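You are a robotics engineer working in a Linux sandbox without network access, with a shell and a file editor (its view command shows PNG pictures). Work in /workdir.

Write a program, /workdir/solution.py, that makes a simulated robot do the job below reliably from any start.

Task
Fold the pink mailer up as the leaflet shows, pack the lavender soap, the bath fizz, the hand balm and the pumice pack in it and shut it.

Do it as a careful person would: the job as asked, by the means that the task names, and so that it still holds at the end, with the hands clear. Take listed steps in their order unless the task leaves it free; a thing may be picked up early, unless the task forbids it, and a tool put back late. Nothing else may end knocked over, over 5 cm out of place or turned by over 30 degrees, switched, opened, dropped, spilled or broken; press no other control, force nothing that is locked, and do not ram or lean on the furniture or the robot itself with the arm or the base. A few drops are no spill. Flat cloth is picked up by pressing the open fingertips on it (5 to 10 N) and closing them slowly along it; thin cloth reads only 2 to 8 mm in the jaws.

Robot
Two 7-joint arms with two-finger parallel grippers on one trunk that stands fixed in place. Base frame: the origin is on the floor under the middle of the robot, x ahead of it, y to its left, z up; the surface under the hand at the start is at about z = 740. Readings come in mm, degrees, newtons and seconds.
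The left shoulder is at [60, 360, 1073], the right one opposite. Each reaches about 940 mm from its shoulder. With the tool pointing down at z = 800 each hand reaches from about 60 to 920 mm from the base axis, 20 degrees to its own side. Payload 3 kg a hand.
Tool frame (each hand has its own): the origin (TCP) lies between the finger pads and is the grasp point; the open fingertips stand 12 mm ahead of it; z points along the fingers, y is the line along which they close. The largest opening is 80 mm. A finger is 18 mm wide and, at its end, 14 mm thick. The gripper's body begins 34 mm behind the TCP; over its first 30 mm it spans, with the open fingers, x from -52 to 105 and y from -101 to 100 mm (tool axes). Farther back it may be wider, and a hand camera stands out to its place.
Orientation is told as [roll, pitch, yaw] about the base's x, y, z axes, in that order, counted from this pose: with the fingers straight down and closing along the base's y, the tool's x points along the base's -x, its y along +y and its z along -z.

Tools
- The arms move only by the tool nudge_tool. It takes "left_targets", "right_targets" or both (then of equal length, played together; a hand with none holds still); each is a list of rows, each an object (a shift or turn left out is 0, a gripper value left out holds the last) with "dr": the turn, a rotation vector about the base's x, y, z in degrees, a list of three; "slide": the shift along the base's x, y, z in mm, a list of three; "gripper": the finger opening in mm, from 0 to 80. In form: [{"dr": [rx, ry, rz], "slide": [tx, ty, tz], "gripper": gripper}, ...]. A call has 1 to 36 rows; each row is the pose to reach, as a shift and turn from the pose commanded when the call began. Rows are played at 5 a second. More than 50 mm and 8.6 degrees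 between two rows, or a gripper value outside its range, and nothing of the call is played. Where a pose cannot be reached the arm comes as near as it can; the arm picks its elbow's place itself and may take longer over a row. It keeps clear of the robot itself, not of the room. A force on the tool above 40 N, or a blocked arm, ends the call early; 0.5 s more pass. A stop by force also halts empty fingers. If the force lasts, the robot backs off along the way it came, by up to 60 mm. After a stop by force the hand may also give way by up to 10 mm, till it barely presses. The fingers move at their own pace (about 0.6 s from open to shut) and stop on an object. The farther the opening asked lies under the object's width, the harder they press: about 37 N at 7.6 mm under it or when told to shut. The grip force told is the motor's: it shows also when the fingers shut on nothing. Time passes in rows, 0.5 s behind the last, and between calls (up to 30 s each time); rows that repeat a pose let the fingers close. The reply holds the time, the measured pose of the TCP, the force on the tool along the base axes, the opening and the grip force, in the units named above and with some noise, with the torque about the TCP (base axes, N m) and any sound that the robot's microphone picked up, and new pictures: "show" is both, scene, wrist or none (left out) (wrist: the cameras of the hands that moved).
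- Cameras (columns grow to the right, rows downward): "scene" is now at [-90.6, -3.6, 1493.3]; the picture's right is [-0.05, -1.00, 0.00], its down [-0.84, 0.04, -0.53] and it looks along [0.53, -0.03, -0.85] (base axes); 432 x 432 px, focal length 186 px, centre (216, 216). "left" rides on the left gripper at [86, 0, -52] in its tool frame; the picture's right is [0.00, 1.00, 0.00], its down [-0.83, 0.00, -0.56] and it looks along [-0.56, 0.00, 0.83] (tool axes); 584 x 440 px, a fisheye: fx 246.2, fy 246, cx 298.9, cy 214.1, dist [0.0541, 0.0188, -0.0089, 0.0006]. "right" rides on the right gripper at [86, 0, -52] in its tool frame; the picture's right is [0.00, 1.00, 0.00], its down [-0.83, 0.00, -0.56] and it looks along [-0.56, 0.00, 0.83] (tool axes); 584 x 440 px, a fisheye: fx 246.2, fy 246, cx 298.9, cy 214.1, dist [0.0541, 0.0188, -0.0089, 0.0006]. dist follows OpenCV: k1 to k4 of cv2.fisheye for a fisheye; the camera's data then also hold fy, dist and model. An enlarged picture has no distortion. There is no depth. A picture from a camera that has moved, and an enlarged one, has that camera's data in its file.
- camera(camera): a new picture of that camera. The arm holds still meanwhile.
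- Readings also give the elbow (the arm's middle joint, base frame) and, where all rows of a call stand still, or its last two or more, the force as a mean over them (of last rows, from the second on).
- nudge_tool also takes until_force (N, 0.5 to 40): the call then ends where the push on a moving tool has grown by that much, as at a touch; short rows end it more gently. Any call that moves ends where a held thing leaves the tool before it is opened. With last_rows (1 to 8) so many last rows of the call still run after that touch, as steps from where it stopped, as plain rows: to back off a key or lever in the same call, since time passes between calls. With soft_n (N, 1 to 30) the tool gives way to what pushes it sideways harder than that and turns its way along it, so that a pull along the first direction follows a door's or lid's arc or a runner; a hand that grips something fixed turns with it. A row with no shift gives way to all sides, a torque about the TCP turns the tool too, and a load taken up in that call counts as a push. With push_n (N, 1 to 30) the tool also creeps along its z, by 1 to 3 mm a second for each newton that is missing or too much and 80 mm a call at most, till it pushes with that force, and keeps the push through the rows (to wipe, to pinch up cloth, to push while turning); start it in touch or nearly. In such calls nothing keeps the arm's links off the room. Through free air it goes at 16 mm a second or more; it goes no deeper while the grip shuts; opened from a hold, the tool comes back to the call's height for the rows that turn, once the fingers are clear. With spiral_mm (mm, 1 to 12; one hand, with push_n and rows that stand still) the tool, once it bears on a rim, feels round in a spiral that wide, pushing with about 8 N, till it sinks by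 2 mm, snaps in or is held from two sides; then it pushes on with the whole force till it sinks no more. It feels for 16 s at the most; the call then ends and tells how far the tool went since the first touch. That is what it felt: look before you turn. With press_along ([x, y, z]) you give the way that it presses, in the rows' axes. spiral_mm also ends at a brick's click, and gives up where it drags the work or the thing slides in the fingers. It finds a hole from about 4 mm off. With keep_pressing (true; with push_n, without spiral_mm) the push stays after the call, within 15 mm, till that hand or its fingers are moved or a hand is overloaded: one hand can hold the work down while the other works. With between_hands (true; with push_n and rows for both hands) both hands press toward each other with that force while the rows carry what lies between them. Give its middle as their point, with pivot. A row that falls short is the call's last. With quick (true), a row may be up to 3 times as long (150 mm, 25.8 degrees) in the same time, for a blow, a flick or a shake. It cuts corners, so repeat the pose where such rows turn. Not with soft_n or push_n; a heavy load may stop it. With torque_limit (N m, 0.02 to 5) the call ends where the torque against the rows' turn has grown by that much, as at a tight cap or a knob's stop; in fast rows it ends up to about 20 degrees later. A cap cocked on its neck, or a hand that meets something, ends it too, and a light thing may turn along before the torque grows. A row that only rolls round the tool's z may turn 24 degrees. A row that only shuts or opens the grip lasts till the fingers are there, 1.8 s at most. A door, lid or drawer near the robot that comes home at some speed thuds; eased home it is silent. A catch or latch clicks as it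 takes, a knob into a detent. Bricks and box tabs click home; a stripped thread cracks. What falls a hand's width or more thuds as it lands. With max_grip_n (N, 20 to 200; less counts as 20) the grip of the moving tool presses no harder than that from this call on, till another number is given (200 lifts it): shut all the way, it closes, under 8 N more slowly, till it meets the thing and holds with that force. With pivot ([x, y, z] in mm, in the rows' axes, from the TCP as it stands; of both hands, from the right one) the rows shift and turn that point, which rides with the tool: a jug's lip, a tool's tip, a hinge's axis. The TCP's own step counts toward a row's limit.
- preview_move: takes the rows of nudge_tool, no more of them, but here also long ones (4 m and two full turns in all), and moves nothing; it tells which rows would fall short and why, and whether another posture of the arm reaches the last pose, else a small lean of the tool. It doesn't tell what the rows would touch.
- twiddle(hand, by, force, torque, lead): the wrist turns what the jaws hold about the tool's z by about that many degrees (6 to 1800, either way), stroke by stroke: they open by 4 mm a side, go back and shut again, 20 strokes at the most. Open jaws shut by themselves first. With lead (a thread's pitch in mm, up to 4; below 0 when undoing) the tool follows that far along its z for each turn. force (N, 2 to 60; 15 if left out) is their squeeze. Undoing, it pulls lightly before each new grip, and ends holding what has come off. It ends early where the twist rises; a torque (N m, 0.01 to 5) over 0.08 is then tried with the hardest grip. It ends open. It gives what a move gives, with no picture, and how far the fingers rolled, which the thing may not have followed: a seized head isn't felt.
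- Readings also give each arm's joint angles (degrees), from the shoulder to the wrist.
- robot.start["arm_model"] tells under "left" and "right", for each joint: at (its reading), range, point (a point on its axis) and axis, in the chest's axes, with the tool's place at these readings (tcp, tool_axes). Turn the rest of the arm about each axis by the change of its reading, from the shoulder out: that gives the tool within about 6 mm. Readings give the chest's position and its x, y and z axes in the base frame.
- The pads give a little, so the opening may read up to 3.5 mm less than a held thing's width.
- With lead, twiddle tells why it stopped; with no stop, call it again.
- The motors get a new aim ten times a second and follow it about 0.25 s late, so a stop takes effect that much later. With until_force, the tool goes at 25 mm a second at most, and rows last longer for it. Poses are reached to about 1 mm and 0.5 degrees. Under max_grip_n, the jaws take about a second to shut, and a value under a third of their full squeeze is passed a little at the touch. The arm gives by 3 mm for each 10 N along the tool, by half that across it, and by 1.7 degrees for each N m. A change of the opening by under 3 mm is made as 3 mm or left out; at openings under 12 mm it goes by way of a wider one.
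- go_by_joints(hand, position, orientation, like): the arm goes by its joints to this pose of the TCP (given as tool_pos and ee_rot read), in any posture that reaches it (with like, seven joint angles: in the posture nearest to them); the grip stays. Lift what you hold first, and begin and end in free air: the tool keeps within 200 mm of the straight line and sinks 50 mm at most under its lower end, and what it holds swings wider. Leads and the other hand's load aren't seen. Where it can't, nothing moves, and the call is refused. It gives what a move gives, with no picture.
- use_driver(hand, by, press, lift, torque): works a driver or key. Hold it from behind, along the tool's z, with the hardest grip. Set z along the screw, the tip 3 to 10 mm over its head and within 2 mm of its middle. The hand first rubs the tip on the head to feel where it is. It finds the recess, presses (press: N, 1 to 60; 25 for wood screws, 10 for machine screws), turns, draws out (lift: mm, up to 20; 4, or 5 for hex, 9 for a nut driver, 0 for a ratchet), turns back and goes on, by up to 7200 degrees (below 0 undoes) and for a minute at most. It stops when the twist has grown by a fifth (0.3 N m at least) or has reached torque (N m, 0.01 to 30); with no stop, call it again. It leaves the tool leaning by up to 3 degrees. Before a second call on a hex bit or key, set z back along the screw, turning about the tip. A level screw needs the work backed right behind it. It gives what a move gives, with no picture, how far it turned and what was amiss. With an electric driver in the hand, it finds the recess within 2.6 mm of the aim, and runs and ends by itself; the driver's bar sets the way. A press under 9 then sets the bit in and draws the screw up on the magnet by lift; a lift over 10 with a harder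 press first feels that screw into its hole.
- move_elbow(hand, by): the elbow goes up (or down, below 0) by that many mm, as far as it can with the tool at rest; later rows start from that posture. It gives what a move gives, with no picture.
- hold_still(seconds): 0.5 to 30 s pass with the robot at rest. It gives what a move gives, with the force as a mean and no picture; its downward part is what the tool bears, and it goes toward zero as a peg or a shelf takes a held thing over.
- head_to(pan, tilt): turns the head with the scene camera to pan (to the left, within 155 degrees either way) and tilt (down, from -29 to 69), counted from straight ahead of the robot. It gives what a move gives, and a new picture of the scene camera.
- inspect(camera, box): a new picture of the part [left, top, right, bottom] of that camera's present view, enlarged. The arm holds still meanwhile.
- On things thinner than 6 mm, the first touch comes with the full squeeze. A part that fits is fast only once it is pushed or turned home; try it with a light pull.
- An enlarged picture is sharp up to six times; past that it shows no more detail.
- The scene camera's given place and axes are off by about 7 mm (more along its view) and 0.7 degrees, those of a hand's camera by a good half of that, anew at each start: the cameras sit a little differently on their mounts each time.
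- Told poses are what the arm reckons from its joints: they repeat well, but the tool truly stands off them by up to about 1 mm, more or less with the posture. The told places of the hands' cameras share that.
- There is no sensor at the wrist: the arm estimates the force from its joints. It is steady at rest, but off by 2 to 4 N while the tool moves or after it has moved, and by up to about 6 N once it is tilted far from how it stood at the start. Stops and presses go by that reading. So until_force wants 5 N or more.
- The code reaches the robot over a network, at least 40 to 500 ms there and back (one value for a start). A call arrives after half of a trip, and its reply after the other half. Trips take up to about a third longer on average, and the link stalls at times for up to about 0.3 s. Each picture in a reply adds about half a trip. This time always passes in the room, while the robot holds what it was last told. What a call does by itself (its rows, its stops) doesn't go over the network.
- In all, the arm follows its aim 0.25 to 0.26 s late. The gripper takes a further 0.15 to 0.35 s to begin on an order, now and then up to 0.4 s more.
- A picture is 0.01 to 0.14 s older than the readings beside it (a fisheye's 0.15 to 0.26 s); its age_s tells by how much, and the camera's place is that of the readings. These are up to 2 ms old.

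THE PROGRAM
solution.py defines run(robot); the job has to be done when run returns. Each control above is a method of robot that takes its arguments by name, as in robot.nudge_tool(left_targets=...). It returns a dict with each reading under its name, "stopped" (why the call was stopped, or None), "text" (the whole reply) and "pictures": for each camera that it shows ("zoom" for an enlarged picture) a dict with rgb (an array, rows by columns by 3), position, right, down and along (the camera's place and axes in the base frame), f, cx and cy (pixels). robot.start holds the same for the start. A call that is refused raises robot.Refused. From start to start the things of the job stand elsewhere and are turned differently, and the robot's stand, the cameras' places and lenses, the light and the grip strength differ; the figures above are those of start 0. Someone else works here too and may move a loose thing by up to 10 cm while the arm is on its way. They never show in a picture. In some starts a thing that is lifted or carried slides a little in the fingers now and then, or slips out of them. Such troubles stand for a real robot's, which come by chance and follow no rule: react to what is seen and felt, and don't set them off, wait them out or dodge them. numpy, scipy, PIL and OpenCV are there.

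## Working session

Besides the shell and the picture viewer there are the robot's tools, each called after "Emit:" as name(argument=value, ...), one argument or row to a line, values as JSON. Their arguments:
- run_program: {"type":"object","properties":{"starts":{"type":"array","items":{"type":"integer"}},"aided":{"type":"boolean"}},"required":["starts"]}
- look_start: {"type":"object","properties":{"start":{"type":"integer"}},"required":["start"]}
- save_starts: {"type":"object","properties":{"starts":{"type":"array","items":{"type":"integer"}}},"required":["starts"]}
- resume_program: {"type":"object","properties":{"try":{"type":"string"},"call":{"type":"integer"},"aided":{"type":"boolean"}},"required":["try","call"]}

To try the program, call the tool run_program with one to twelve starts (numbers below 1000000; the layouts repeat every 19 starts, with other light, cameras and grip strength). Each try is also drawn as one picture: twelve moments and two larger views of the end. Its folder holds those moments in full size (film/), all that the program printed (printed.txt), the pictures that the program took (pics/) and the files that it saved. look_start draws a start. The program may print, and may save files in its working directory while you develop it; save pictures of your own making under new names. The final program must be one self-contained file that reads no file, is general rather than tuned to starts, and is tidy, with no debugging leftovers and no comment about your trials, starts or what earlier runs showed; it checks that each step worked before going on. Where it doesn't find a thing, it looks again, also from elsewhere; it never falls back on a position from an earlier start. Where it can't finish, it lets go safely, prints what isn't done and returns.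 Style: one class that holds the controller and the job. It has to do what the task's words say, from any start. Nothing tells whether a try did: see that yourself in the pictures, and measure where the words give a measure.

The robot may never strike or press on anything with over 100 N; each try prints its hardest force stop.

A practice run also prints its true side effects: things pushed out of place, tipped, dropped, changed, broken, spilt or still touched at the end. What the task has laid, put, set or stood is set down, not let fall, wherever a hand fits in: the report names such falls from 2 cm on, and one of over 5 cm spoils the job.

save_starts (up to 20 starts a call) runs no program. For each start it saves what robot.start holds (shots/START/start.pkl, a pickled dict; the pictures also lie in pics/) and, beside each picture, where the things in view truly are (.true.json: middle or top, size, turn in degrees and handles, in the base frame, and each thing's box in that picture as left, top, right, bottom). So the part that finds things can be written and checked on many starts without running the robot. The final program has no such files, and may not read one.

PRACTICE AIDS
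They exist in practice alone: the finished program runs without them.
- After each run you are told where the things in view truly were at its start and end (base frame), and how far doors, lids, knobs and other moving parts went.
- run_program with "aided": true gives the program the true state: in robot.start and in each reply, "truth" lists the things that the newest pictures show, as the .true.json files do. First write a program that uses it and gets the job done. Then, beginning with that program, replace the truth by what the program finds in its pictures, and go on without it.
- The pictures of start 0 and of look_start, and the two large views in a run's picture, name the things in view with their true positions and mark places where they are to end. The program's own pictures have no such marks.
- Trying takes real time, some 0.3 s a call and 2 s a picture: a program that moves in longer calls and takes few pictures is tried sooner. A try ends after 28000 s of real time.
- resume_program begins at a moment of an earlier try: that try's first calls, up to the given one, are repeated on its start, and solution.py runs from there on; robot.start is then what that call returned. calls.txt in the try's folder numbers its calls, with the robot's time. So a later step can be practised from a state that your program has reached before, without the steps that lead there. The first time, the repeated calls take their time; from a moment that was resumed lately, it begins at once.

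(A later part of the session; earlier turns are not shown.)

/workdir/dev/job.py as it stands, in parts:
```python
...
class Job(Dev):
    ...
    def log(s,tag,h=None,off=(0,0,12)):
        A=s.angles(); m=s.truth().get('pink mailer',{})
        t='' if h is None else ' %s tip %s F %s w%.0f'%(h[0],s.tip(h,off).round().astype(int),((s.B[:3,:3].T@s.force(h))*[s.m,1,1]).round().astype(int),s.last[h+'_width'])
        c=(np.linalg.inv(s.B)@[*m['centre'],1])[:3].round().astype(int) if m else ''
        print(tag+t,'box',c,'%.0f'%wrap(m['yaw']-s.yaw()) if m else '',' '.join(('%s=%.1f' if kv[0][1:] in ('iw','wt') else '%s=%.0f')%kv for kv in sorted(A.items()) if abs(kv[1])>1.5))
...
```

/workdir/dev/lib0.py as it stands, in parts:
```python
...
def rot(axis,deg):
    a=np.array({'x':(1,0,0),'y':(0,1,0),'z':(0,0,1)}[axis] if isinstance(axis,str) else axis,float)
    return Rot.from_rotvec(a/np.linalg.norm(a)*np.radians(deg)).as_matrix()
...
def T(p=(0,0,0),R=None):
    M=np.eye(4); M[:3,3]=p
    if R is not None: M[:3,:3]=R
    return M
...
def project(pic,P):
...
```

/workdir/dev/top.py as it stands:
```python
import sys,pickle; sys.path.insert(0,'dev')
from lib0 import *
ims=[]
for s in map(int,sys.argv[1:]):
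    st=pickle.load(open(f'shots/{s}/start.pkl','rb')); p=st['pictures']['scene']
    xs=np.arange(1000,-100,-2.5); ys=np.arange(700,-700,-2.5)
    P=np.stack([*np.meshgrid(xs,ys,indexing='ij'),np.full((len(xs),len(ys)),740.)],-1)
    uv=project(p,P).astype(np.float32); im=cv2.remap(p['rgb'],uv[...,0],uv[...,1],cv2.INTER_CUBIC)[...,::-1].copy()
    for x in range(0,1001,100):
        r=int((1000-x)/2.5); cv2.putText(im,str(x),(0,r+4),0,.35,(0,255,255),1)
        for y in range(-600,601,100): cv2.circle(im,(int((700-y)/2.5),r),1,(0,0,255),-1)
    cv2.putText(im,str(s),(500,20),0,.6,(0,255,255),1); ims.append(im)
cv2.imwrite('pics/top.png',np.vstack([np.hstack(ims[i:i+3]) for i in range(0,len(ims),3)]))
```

View /workdir/pics/a.png

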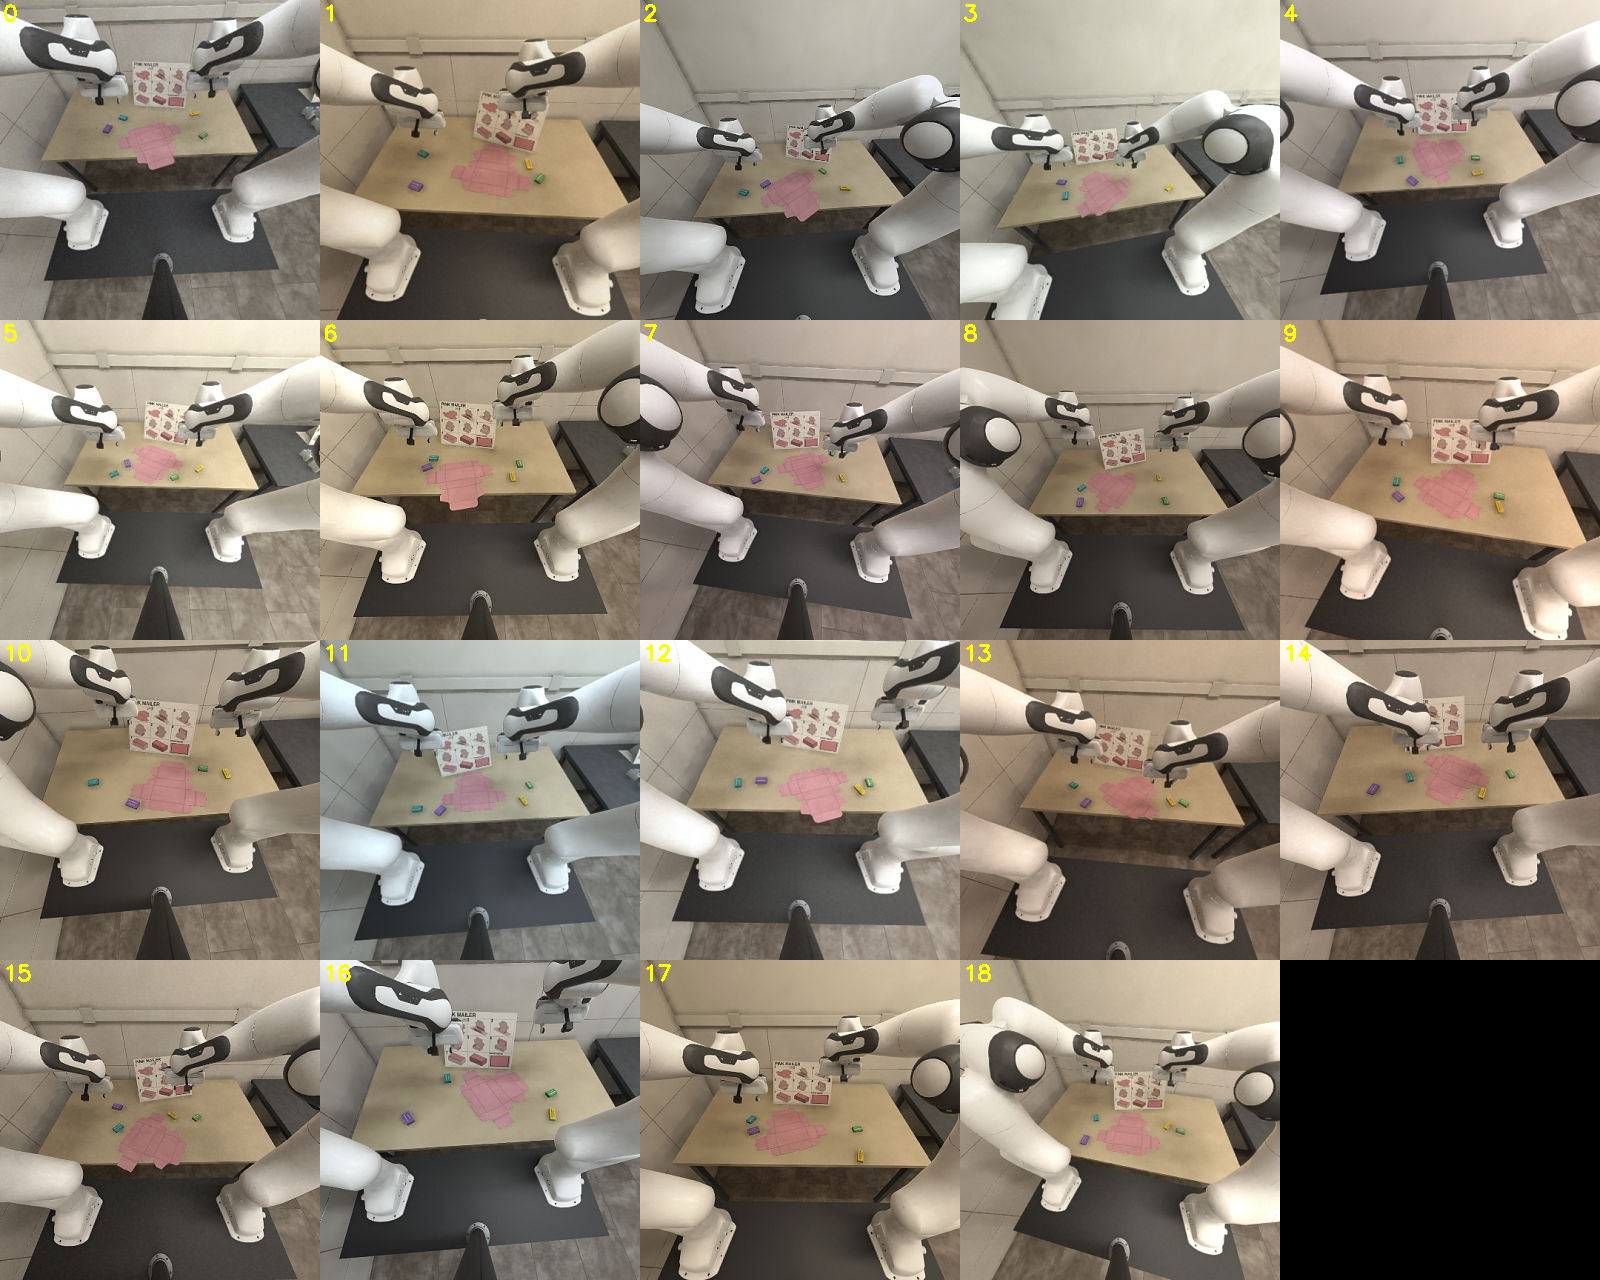

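```bash
cd /workdir; python3 - <<'E'
import json,pickle
t=json.load(open('shots/11/pics/000_scene.true.json'))
print(type(t))
for x in (t if isinstance(t,list) else t.get('things',t)): print(x)
print(open('shots/11/pics/000_left.json').read())
for s in range(19):
    st=pickle.load(open(f'shots/{s}/start.pkl','rb')); p=st['pictures']['scene']
    t={x['name']:x for x in json.load(open(f'shots/{s}/pics/000_scene.true.json'))}
    print(s,p['position'],round(p['f']),st['head pan, tilt'],st['left_tool_pos'],st['right_tool_pos'],[ (t[n]['centre'][:2],t[n]['yaw']) if n in t else None for n in ('lavender soap','bath fizz','hand balm','pumice pack')])
print(st.keys())
E
```

```text
<class 'dict'>
{'name': 'pink mailer', 'centre': [482.0, -4.0, 741.0], 'size': [196.0, 103.0, 3.0], 'yaw': -88.0, 'tilt': 0, 'foot_top_z': [740.0, 743.0], 'box': [190, 204, 229, 222]}
{'name': 'lavender soap', 'centre': [384.0, 219.0, 749.0], 'size': [70.0, 44.0, 18.0], 'yaw': 143.0, 'tilt': 0, 'foot_top_z': [740.0, 758.0], 'box': [154, 222, 171, 238]}
{'name': 'pink mailer inside', 'top': [486.0, -4.0, 743.0], 'size': [152.0, 76.0], 'yaw': -88.0}
{'name': 'bath fizz', 'centre': [403.0, 371.0, 749.0], 'size': [62.0, 40.0, 18.0], 'yaw': -88.0, 'tilt': 0, 'foot_top_z': [740.0, 758.0], 'box': [124, 223, 139, 233]}
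{'name': 'hand balm', 'centre': [430.0, -338.0, 749.0], 'size': [72.0, 30.0, 18.0], 'yaw': -157.0, 'tilt': 0, 'foot_top_z': [740.0, 758.0], 'box': [268, 210, 282, 224]}
{'name': 'pumice pack', 'centre': [571.0, -418.0, 749.0], 'size': [60.0, 36.0, 18.0], 'yaw': -167.0, 'tilt': 0, 'foot_top_z': [740.0, 758.0], 'box': [277, 191, 289, 201]}
{'name': 'pink mailer right inner wall', 'centre': [488.0, -195.0, 741.0], 'handles': [[489.0, -216.0, 741.0]], 'moves': 'turns', 'axis': [-1.0, -0.03, 0.0], 'pivot': [487.0, -167.0, 741.0], 'now': -0.0, 'shut_open': [90.0, 0.0], 'box': [238, 203, 252, 218]}
{'name': 'pink mailer right wall top', 'centre': [487.0, -164.0, 741.0], 'moves': 'turns', 'axis': [-1.0, -0.03, 0.0], 'pivot': [487.0, -160.0, 741.0], 'now': -0.0, 'shut_open': [90.0, 0.0]}
{'name': 'pink mailer right outer wall', 'centre': [486.0, -132.0, 741.0], 'moves': 'turns', 'axis': [-1.0, -0.03, 0.0], 'pivot': [485.0, -102.0, 741.0], 'now': -0.0, 'shut_open': [90.0, 0.0], 'box': [226, 203, 240, 220]}
{'name': 'pink mailer left inner wall', 'centre': [476.0, 187.0, 741.0], 'handles': [[476.0, 208.0, 741.0]], 'moves': 'turns', 'axis': [1.0, 0.03, 0.0], 'pivot': [477.0, 159.0, 741.0], 'now': -0.0, 'shut_open': [90.0, 0.0], 'box': [165, 207, 177, 223]}
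{'name': 'pink mailer left wall top', 'centre': [477.0, 156.0, 741.0], 'moves': 'turns', 'axis': [1.0, 0.03, 0.0], 'pivot': [478.0, 152.0, 741.0], 'now': -0.0, 'shut_open': [90.0, 0.0]}
{'name': 'pink mailer right back ear', 'centre': [565.0, -119.0, 741.0], 'handles': [[562.0, -136.0, 741.0]], 'moves': 'turns', 'axis': [-1.0, -0.03, 0.0], 'pivot': [567.0, -96.0, 741.0], 'now': 0.0, 'shut_open': [90.0, 0.0], 'box': [224, 196, 234, 203]}
{'name': 'pink mailer right front ear', 'centre': [407.0, -124.0, 741.0], 'handles': [[411.0, -141.0, 741.0]], 'moves': 'turns', 'axis': [-1.0, -0.03, 0.0], 'pivot': [404.0, -101.0, 741.0], 'now': -0.0, 'shut_open': [90.0, 0.0], 'box': [228, 219, 238, 229]}
{'name': 'pink mailer left back ear', 'centre': [558.0, 116.0, 741.0], 'handles': [[553.0, 133.0, 741.0]], 'moves': 'turns', 'axis': [1.0, 0.03, 0.0], 'pivot': [561.0, 93.0, 741.0], 'now': 0.0, 'shut_open': [90.0, 0.0], 'box': [181, 198, 190, 206]}
{'name': 'pink mailer left outer wall', 'centre': [478.0, 123.0, 741.0], 'moves': 'turns', 'axis': [1.0, 0.03, 0.0], 'pivot': [479.0, 94.0, 741.0], 'now': -0.0, 'shut_open': [90.0, 0.0], 'box': [178, 206, 190, 223]}
{'name': 'pink mailer left lid wing', 'centre': [639.0, 109.0, 741.0], 'handles': [[648.0, 129.0, 741.0]], 'moves': 'turns', 'axis': [1.0, 0.03, 0.0], 'pivot': [637.0, 88.0, 741.0], 'now': 0.0, 'shut_open': [90.0, 0.0], 'box': [183, 186, 192, 198]}
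{"position": [443.3, 231.5, 1124.8], "right": [-0.0014, 1.0, -0.0004], "down": [0.8271, 0.0014, 0.5621], "along": [0.5621, 0.0004, -0.8271], "f": 246.2, "cx": 298.9, "cy": 214.1, "fy": 246.0, "dist": [0.0541, 0.0188, -0.0089, 0.0006], "model": "fisheye", "age_s": 0.158}Traceback (most recent call last):
  File "<stdin>", line 8, in <module>
TypeError: string indices must be integers, not 'str'
```

```bash
cd /workdir; python3 dev/top.py 0 1 2 3 4 5 6 7 8 9 10 12; python3 -c "
import cv2
im=cv2.imread('pics/top.png'); print(im.shape)"
```

```text
(1760, 1680, 3)
```

View /workdir/pics/top.png

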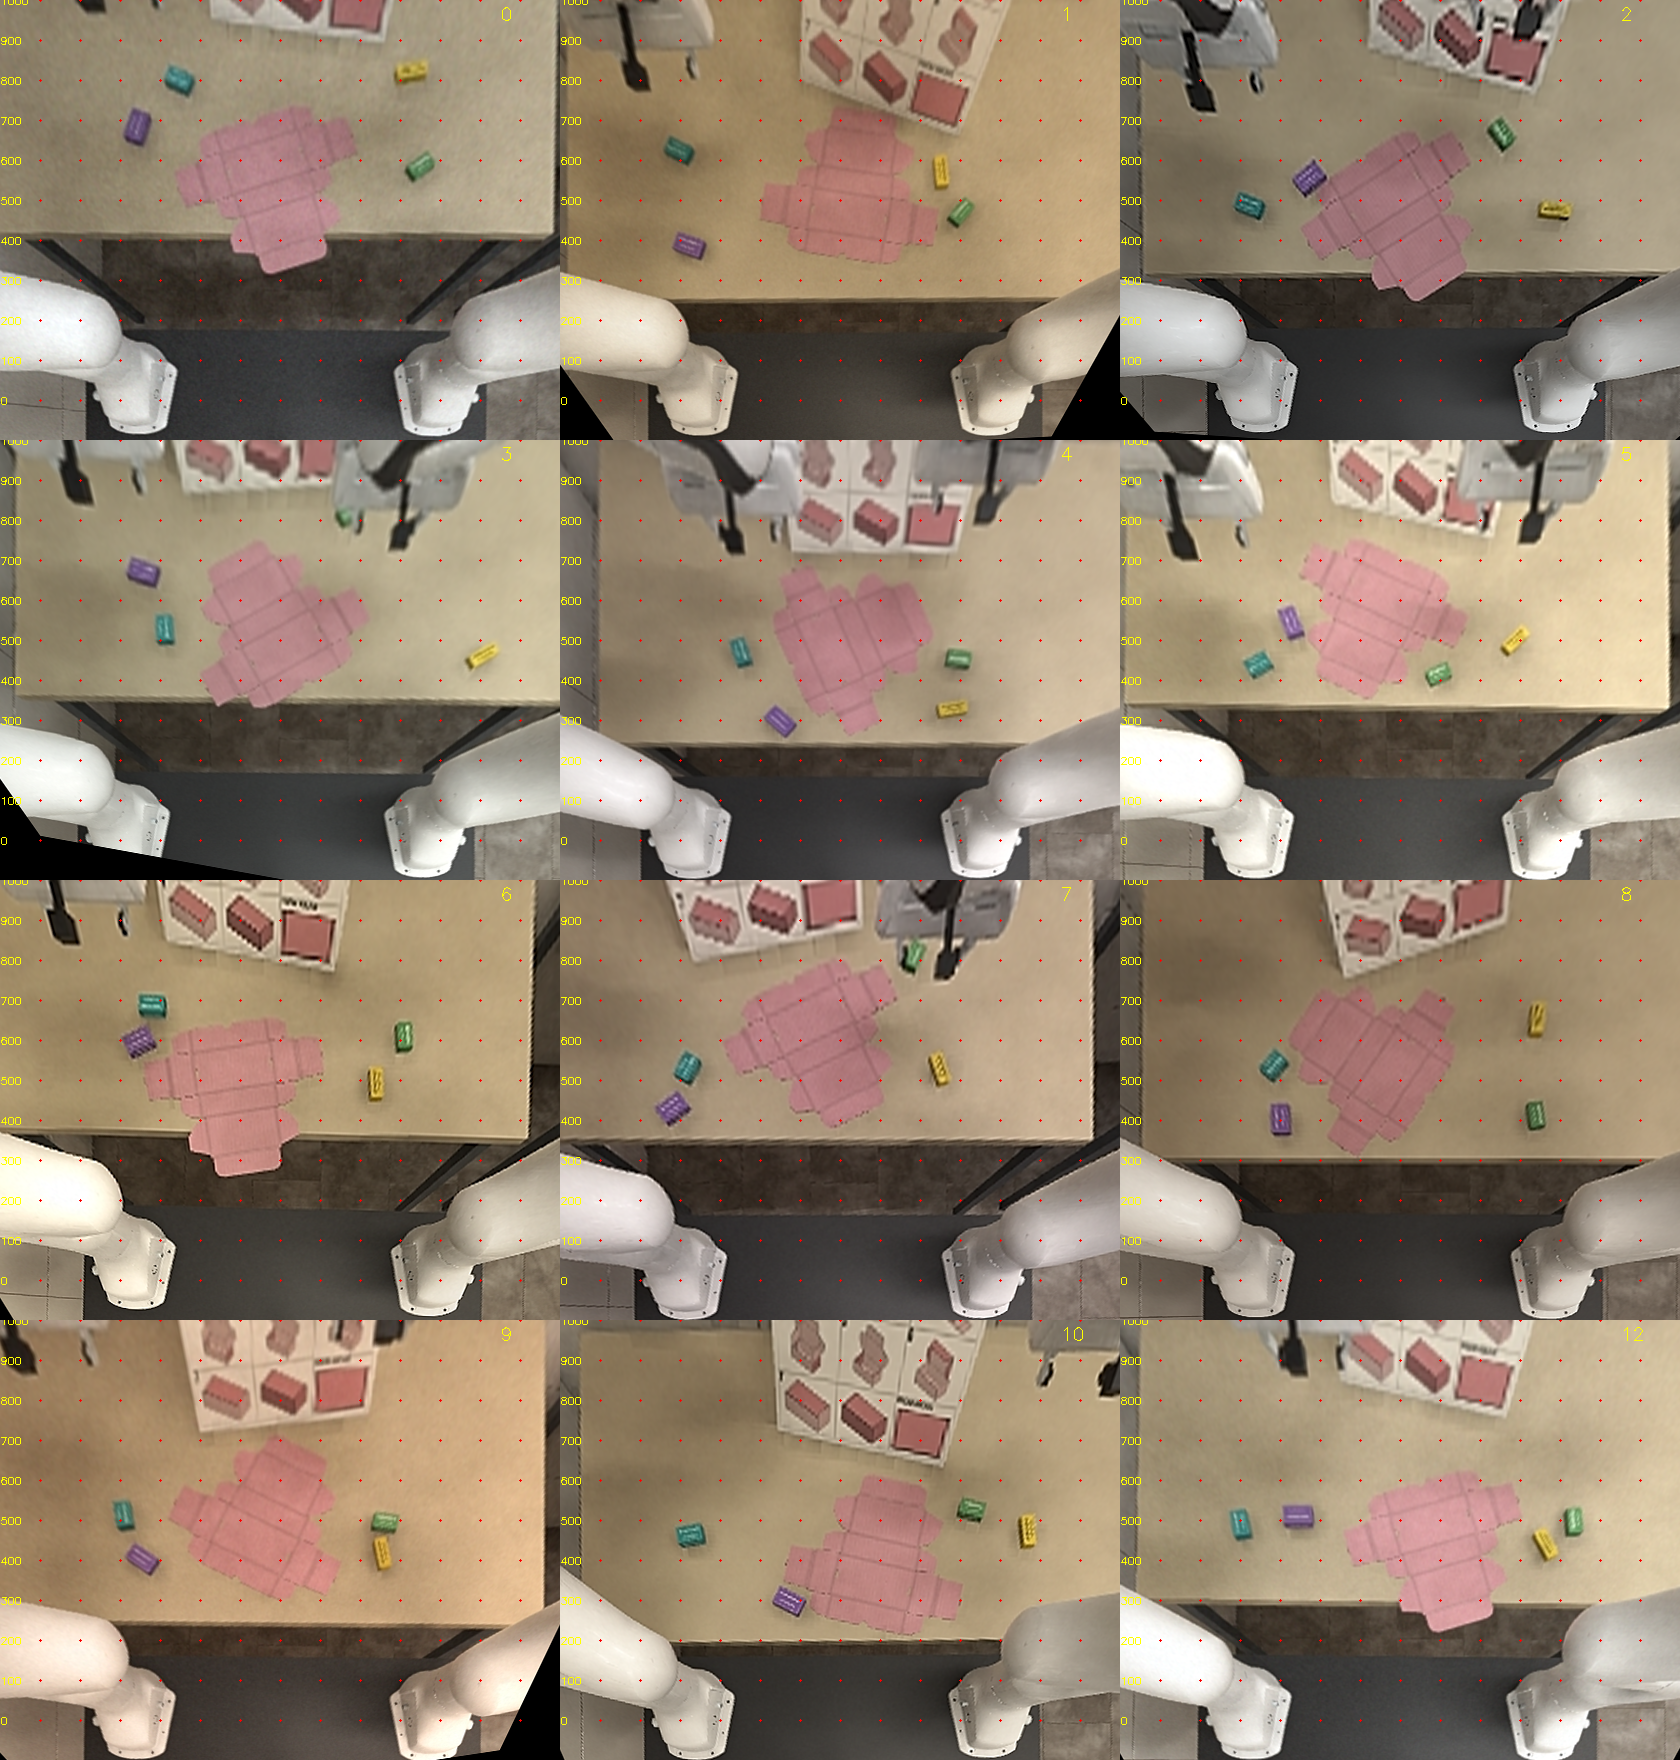

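```bash
cd /workdir; cat > dev/col.py <<'E'
import sys,pickle,json; sys.path.insert(0,'dev')
from lib0 import *
F=json.load(open('dev/frames.json'))
np.set_printoptions(precision=2,suppress=True,linewidth=200)
def lc(c): c=np.log(c+4.); return np.stack([c[...,0]-c[...,1],c[...,2]-c[...,1],c[...,1]],-1)
for s in range(19):
  st=pickle.load(open(f'shots/{s}/start.pkl','rb'))
  for cam in ('scene','left'):
    p=st['pictures'][cam]
    t={}
    for c in ('scene','left','right'): t.update({x['name']:x for x in json.load(open(f'shots/{s}/pics/000_{c}.true.json'))['things']})
    def samp(P):
        uv=project(p,P).astype(np.float32).reshape(1,-1,2); return cv2.remap(p['rgb'],uv[...,0],uv[...,1],cv2.INTER_LINEAR)[0].astype(float)
    g=np.array([(x,y,740) for x in range(430,640,20) for y in range(-500,500,20)]); tab=np.median(lc(samp(g)),0)
    B=T((F[s][0],F[s][1],743),rot('z',F[s][2])); g=np.array([(B@[x,y,0,1])[:3] for x in range(-70,71,20) for y in range(-70,171,20)])
    out=[np.median(lc(samp(g)),0)-tab]
    if cam=='scene':
      for n in ('lavender soap','bath fizz','hand balm','pumice pack'):
        if n not in t: out.append(np.zeros(3)); continue
        B=T((*t[n]['centre'][:2],758),rot('z',t[n]['yaw'])); g=np.array([(B@[x,y,0,1])[:3] for x in range(-20,21,5) for y in range(-10,11,5)])
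        out.append(np.median(lc(samp(g)),0)-tab)
    print(s,cam[0],tab,*out, (round(p['f']),st['head pan, tilt']) if cam=='scene' else '')
print(st.keys())
E
python3 dev/col.py
```

```text
0 s [ 0.08 -0.16  4.97] [ 0.21  0.2  -0.05] [ 0.13  0.51 -0.54] [-0.22  0.03 -0.45] [ 0.04 -0.25 -0.15] [-0.37 -0.2  -0.13] (186, [-2.7, 57.8])
0 l [ 0.11 -0.17  5.02] [ 0.22  0.19 -0.05] 
1 s [ 0.16 -0.28  4.89] [ 0.22  0.2  -0.06] [ 0.15  0.56 -0.45] [-0.58  0.11 -0.27] [ 0.04 -0.64  0.17] [-0.38 -0.17  0.05] (224, [2.9, 48.9])
1 l [ 0.12 -0.21  4.91] [ 0.22  0.16 -0.01] 
2 s [ 0.08 -0.17  4.83] [ 0.22  0.2  -0.04] [ 0.14  0.56 -0.41] [-0.54  0.06 -0.23] [ 0.04 -0.2  -0.21] [-0.1  -0.07 -0.22] (166, [-3.8, 41.0])
2 l [ 0.08 -0.17  4.95] [ 0.23  0.19 -0.01] 
3 s [ 0.07 -0.18  5.  ] [ 0.22  0.19 -0.05] [ 0.14  0.55 -0.45] [-0.57  0.13 -0.11] [ 0.04 -0.65  0.26] [-0.15  0.05  0.05] (165, [-10.2, 39.3])
3 l [ 0.06 -0.15  4.86] [ 0.22  0.19 -0.03] 
4 s [ 0.12 -0.17  4.89] [ 0.22  0.2  -0.04] [ 0.13  0.55 -0.32] [-0.45  0.1  -0.07] [ 0.02 -0.44  0.15] [-0.16 -0.09  0.18] (176, [-3.8, 54.8])
4 l [ 0.1  -0.15  4.91] [ 0.22  0.19 -0.  ] 
5 s [ 0.1  -0.2   5.16] [ 0.21  0.19 -0.07] [ 0.12  0.49 -0.34] [-0.47  0.09 -0.14] [ 0.02 -0.34  0.15] [-0.18 -0.1   0.01] (167, [1.0, 57.6])
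5 l [ 0.05 -0.17  5.07] [ 0.21  0.19 -0.02] 
6 s [ 0.14 -0.26  5.  ] [ 0.21  0.2  -0.05] [ 0.12  0.49 -0.39] [-0.27  0.03 -0.37] [ 0.02 -0.39 -0.11] [-0.23 -0.19 -0.15] (192, [-2.0, 53.8])
6 l [ 0.11 -0.17  4.97] [ 0.21  0.1  -0.01] 
7 s [ 0.13 -0.17  4.97] [ 0.23  0.2  -0.13] [ 0.15  0.53 -0.49] [-0.53  0.08 -0.27] [ 0.02 -0.28  0.08] [-0.2  -0.13  0.06] (164, [6.9, 53.8])
7 l [ 0.14 -0.05  4.92] [ 0.23  0.05 -0.02] 
8 s [ 0.14 -0.23  4.86] [ 0.23  0.22 -0.1 ] [ 0.16  0.59 -0.43] [-0.59  0.15 -0.04] [ 0.06 -0.55 -0.08] [-0.39 -0.21 -0.17] (162, [-0.1, 47.6])
8 l [ 0.14 -0.02  4.84] [ 0.23  0.01 -0.02] 
9 s [ 0.19 -0.26  4.99] [ 0.22  0.19 -0.09] [ 0.16  0.58 -0.45] [-0.57  0.12 -0.16] [ 0.05 -0.66  0.04] [-0.28 -0.11  0.09] (206, [8.5, 49.4])
9 l [ 0.19 -0.24  4.93] [ 0.22  0.18 -0.04] 
10 s [ 0.13 -0.25  4.95] [ 0.22  0.22 -0.05] [ 0.17  0.64 -0.42] [-0.63  0.15 -0.08] [ 0.03 -0.65  0.17] [-0.4  -0.16 -0.02] (198, [-3.9, 61.6])
10 l [ 0.09 -0.18  4.8 ] [-0.09  0.18 -3.42] 
11 s [ 0.02 -0.12  4.98] [ 0.23  0.2  -0.07] [ 0.14  0.56 -0.38] [-0.62  0.14 -0.09] [ 0.04 -0.57  0.21] [-0.35 -0.15  0.12] (181, [-3.2, 54.2])
11 l [ 0.1  -0.14  4.91] [ 0.23  0.19 -0.05] 
12 s [ 0.1  -0.18  5.09] [ 0.21  0.2  -0.01] [ 0.12  0.52 -0.42] [-0.62  0.14 -0.12] [ 0.03 -0.66  0.13] [-0.32 -0.12  0.1 ] (201, [0.4, 58.9])
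12 l [ 0.07 -0.17  5.08] [ 0.21  0.19 -0.01] 
13 s [ 0.19 -0.28  4.8 ] [0.22 0.21 0.02] [ 0.14  0.56 -0.39] [-0.51  0.13 -0.08] [ 0.   -0.23  0.22] [-0.23 -0.08  0.21] (203, [5.4, 49.4])
13 l [ 0.13 -0.25  4.89] [0.23 0.19 0.  ] 
14 s [ 0.18 -0.25  4.84] [ 0.21  0.21 -0.03] [ 0.13  0.56 -0.45] [-0.61  0.15 -0.07] [ 0.02 -0.46  0.15] [-0.42 -0.18  0.14] (206, [-2.7, 58.9])
14 l [ 0.16 -0.28  4.88] [ 0.22  0.21 -0.02] 
15 s [ 0.13 -0.24  4.88] [ 0.23  0.21 -0.11] [ 0.18  0.62 -0.58] [-0.71  0.15 -0.12] [ 0.05 -0.59 -0.01] [-0.34 -0.17 -0.05] (196, [-0.1, 49.7])
15 l [ 0.1  -0.22  4.8 ] [ 0.24  0.21 -0.05] 
16 s [ 0.07 -0.16  4.94] [0.21 0.2  0.  ] [ 0.15  0.59 -0.42] [-0.64  0.13 -0.13] [ 0.02 -0.51  0.18] [-0.37 -0.15  0.17] (220, [-3.8, 60.3])
16 l [ 0.09 -0.16  4.98] [ 0.21  0.2  -0.01] 
17 s [ 0.16 -0.28  4.86] [ 0.22  0.21 -0.05] [ 0.15  0.55 -0.56] [-0.64  0.11 -0.11] [ 0.03 -0.54  0.13] [-0.39 -0.19  0.06] (217, [0.5, 45.7])
17 l [ 0.08 -0.18  4.91] [ 0.23  0.19 -0.05] 
18 s [ 0.13 -0.25  5.05] [ 0.22  0.21 -0.1 ] [ 0.14  0.57 -0.41] [-0.48  0.1  -0.12] [ 0.04 -0.47  0.06] [-0.16 -0.06  0.05] (170, [12.0, 50.3])
18 l [ 0.12 -0.2   4.92] [ 0.22  0.18 -0.05] 
dict_keys(['stopped', 'text', 'time', 'left_tool_pos', 'left_ee_rot', 'left_wrist_force', 'left_wrist_torque', 'left_width', 'left_gripper_force', 'left_joint angles', 'left_elbow', 'right_tool_pos', 'right_ee_rot', 'right_wrist_force', 'right_wrist_torque', 'right_width', 'right_gripper_force', 'right_joint angles', 'right_elbow', 'chest position', 'chest axes', 'head pan, tilt', 'pictures', 'arm_model'])
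```

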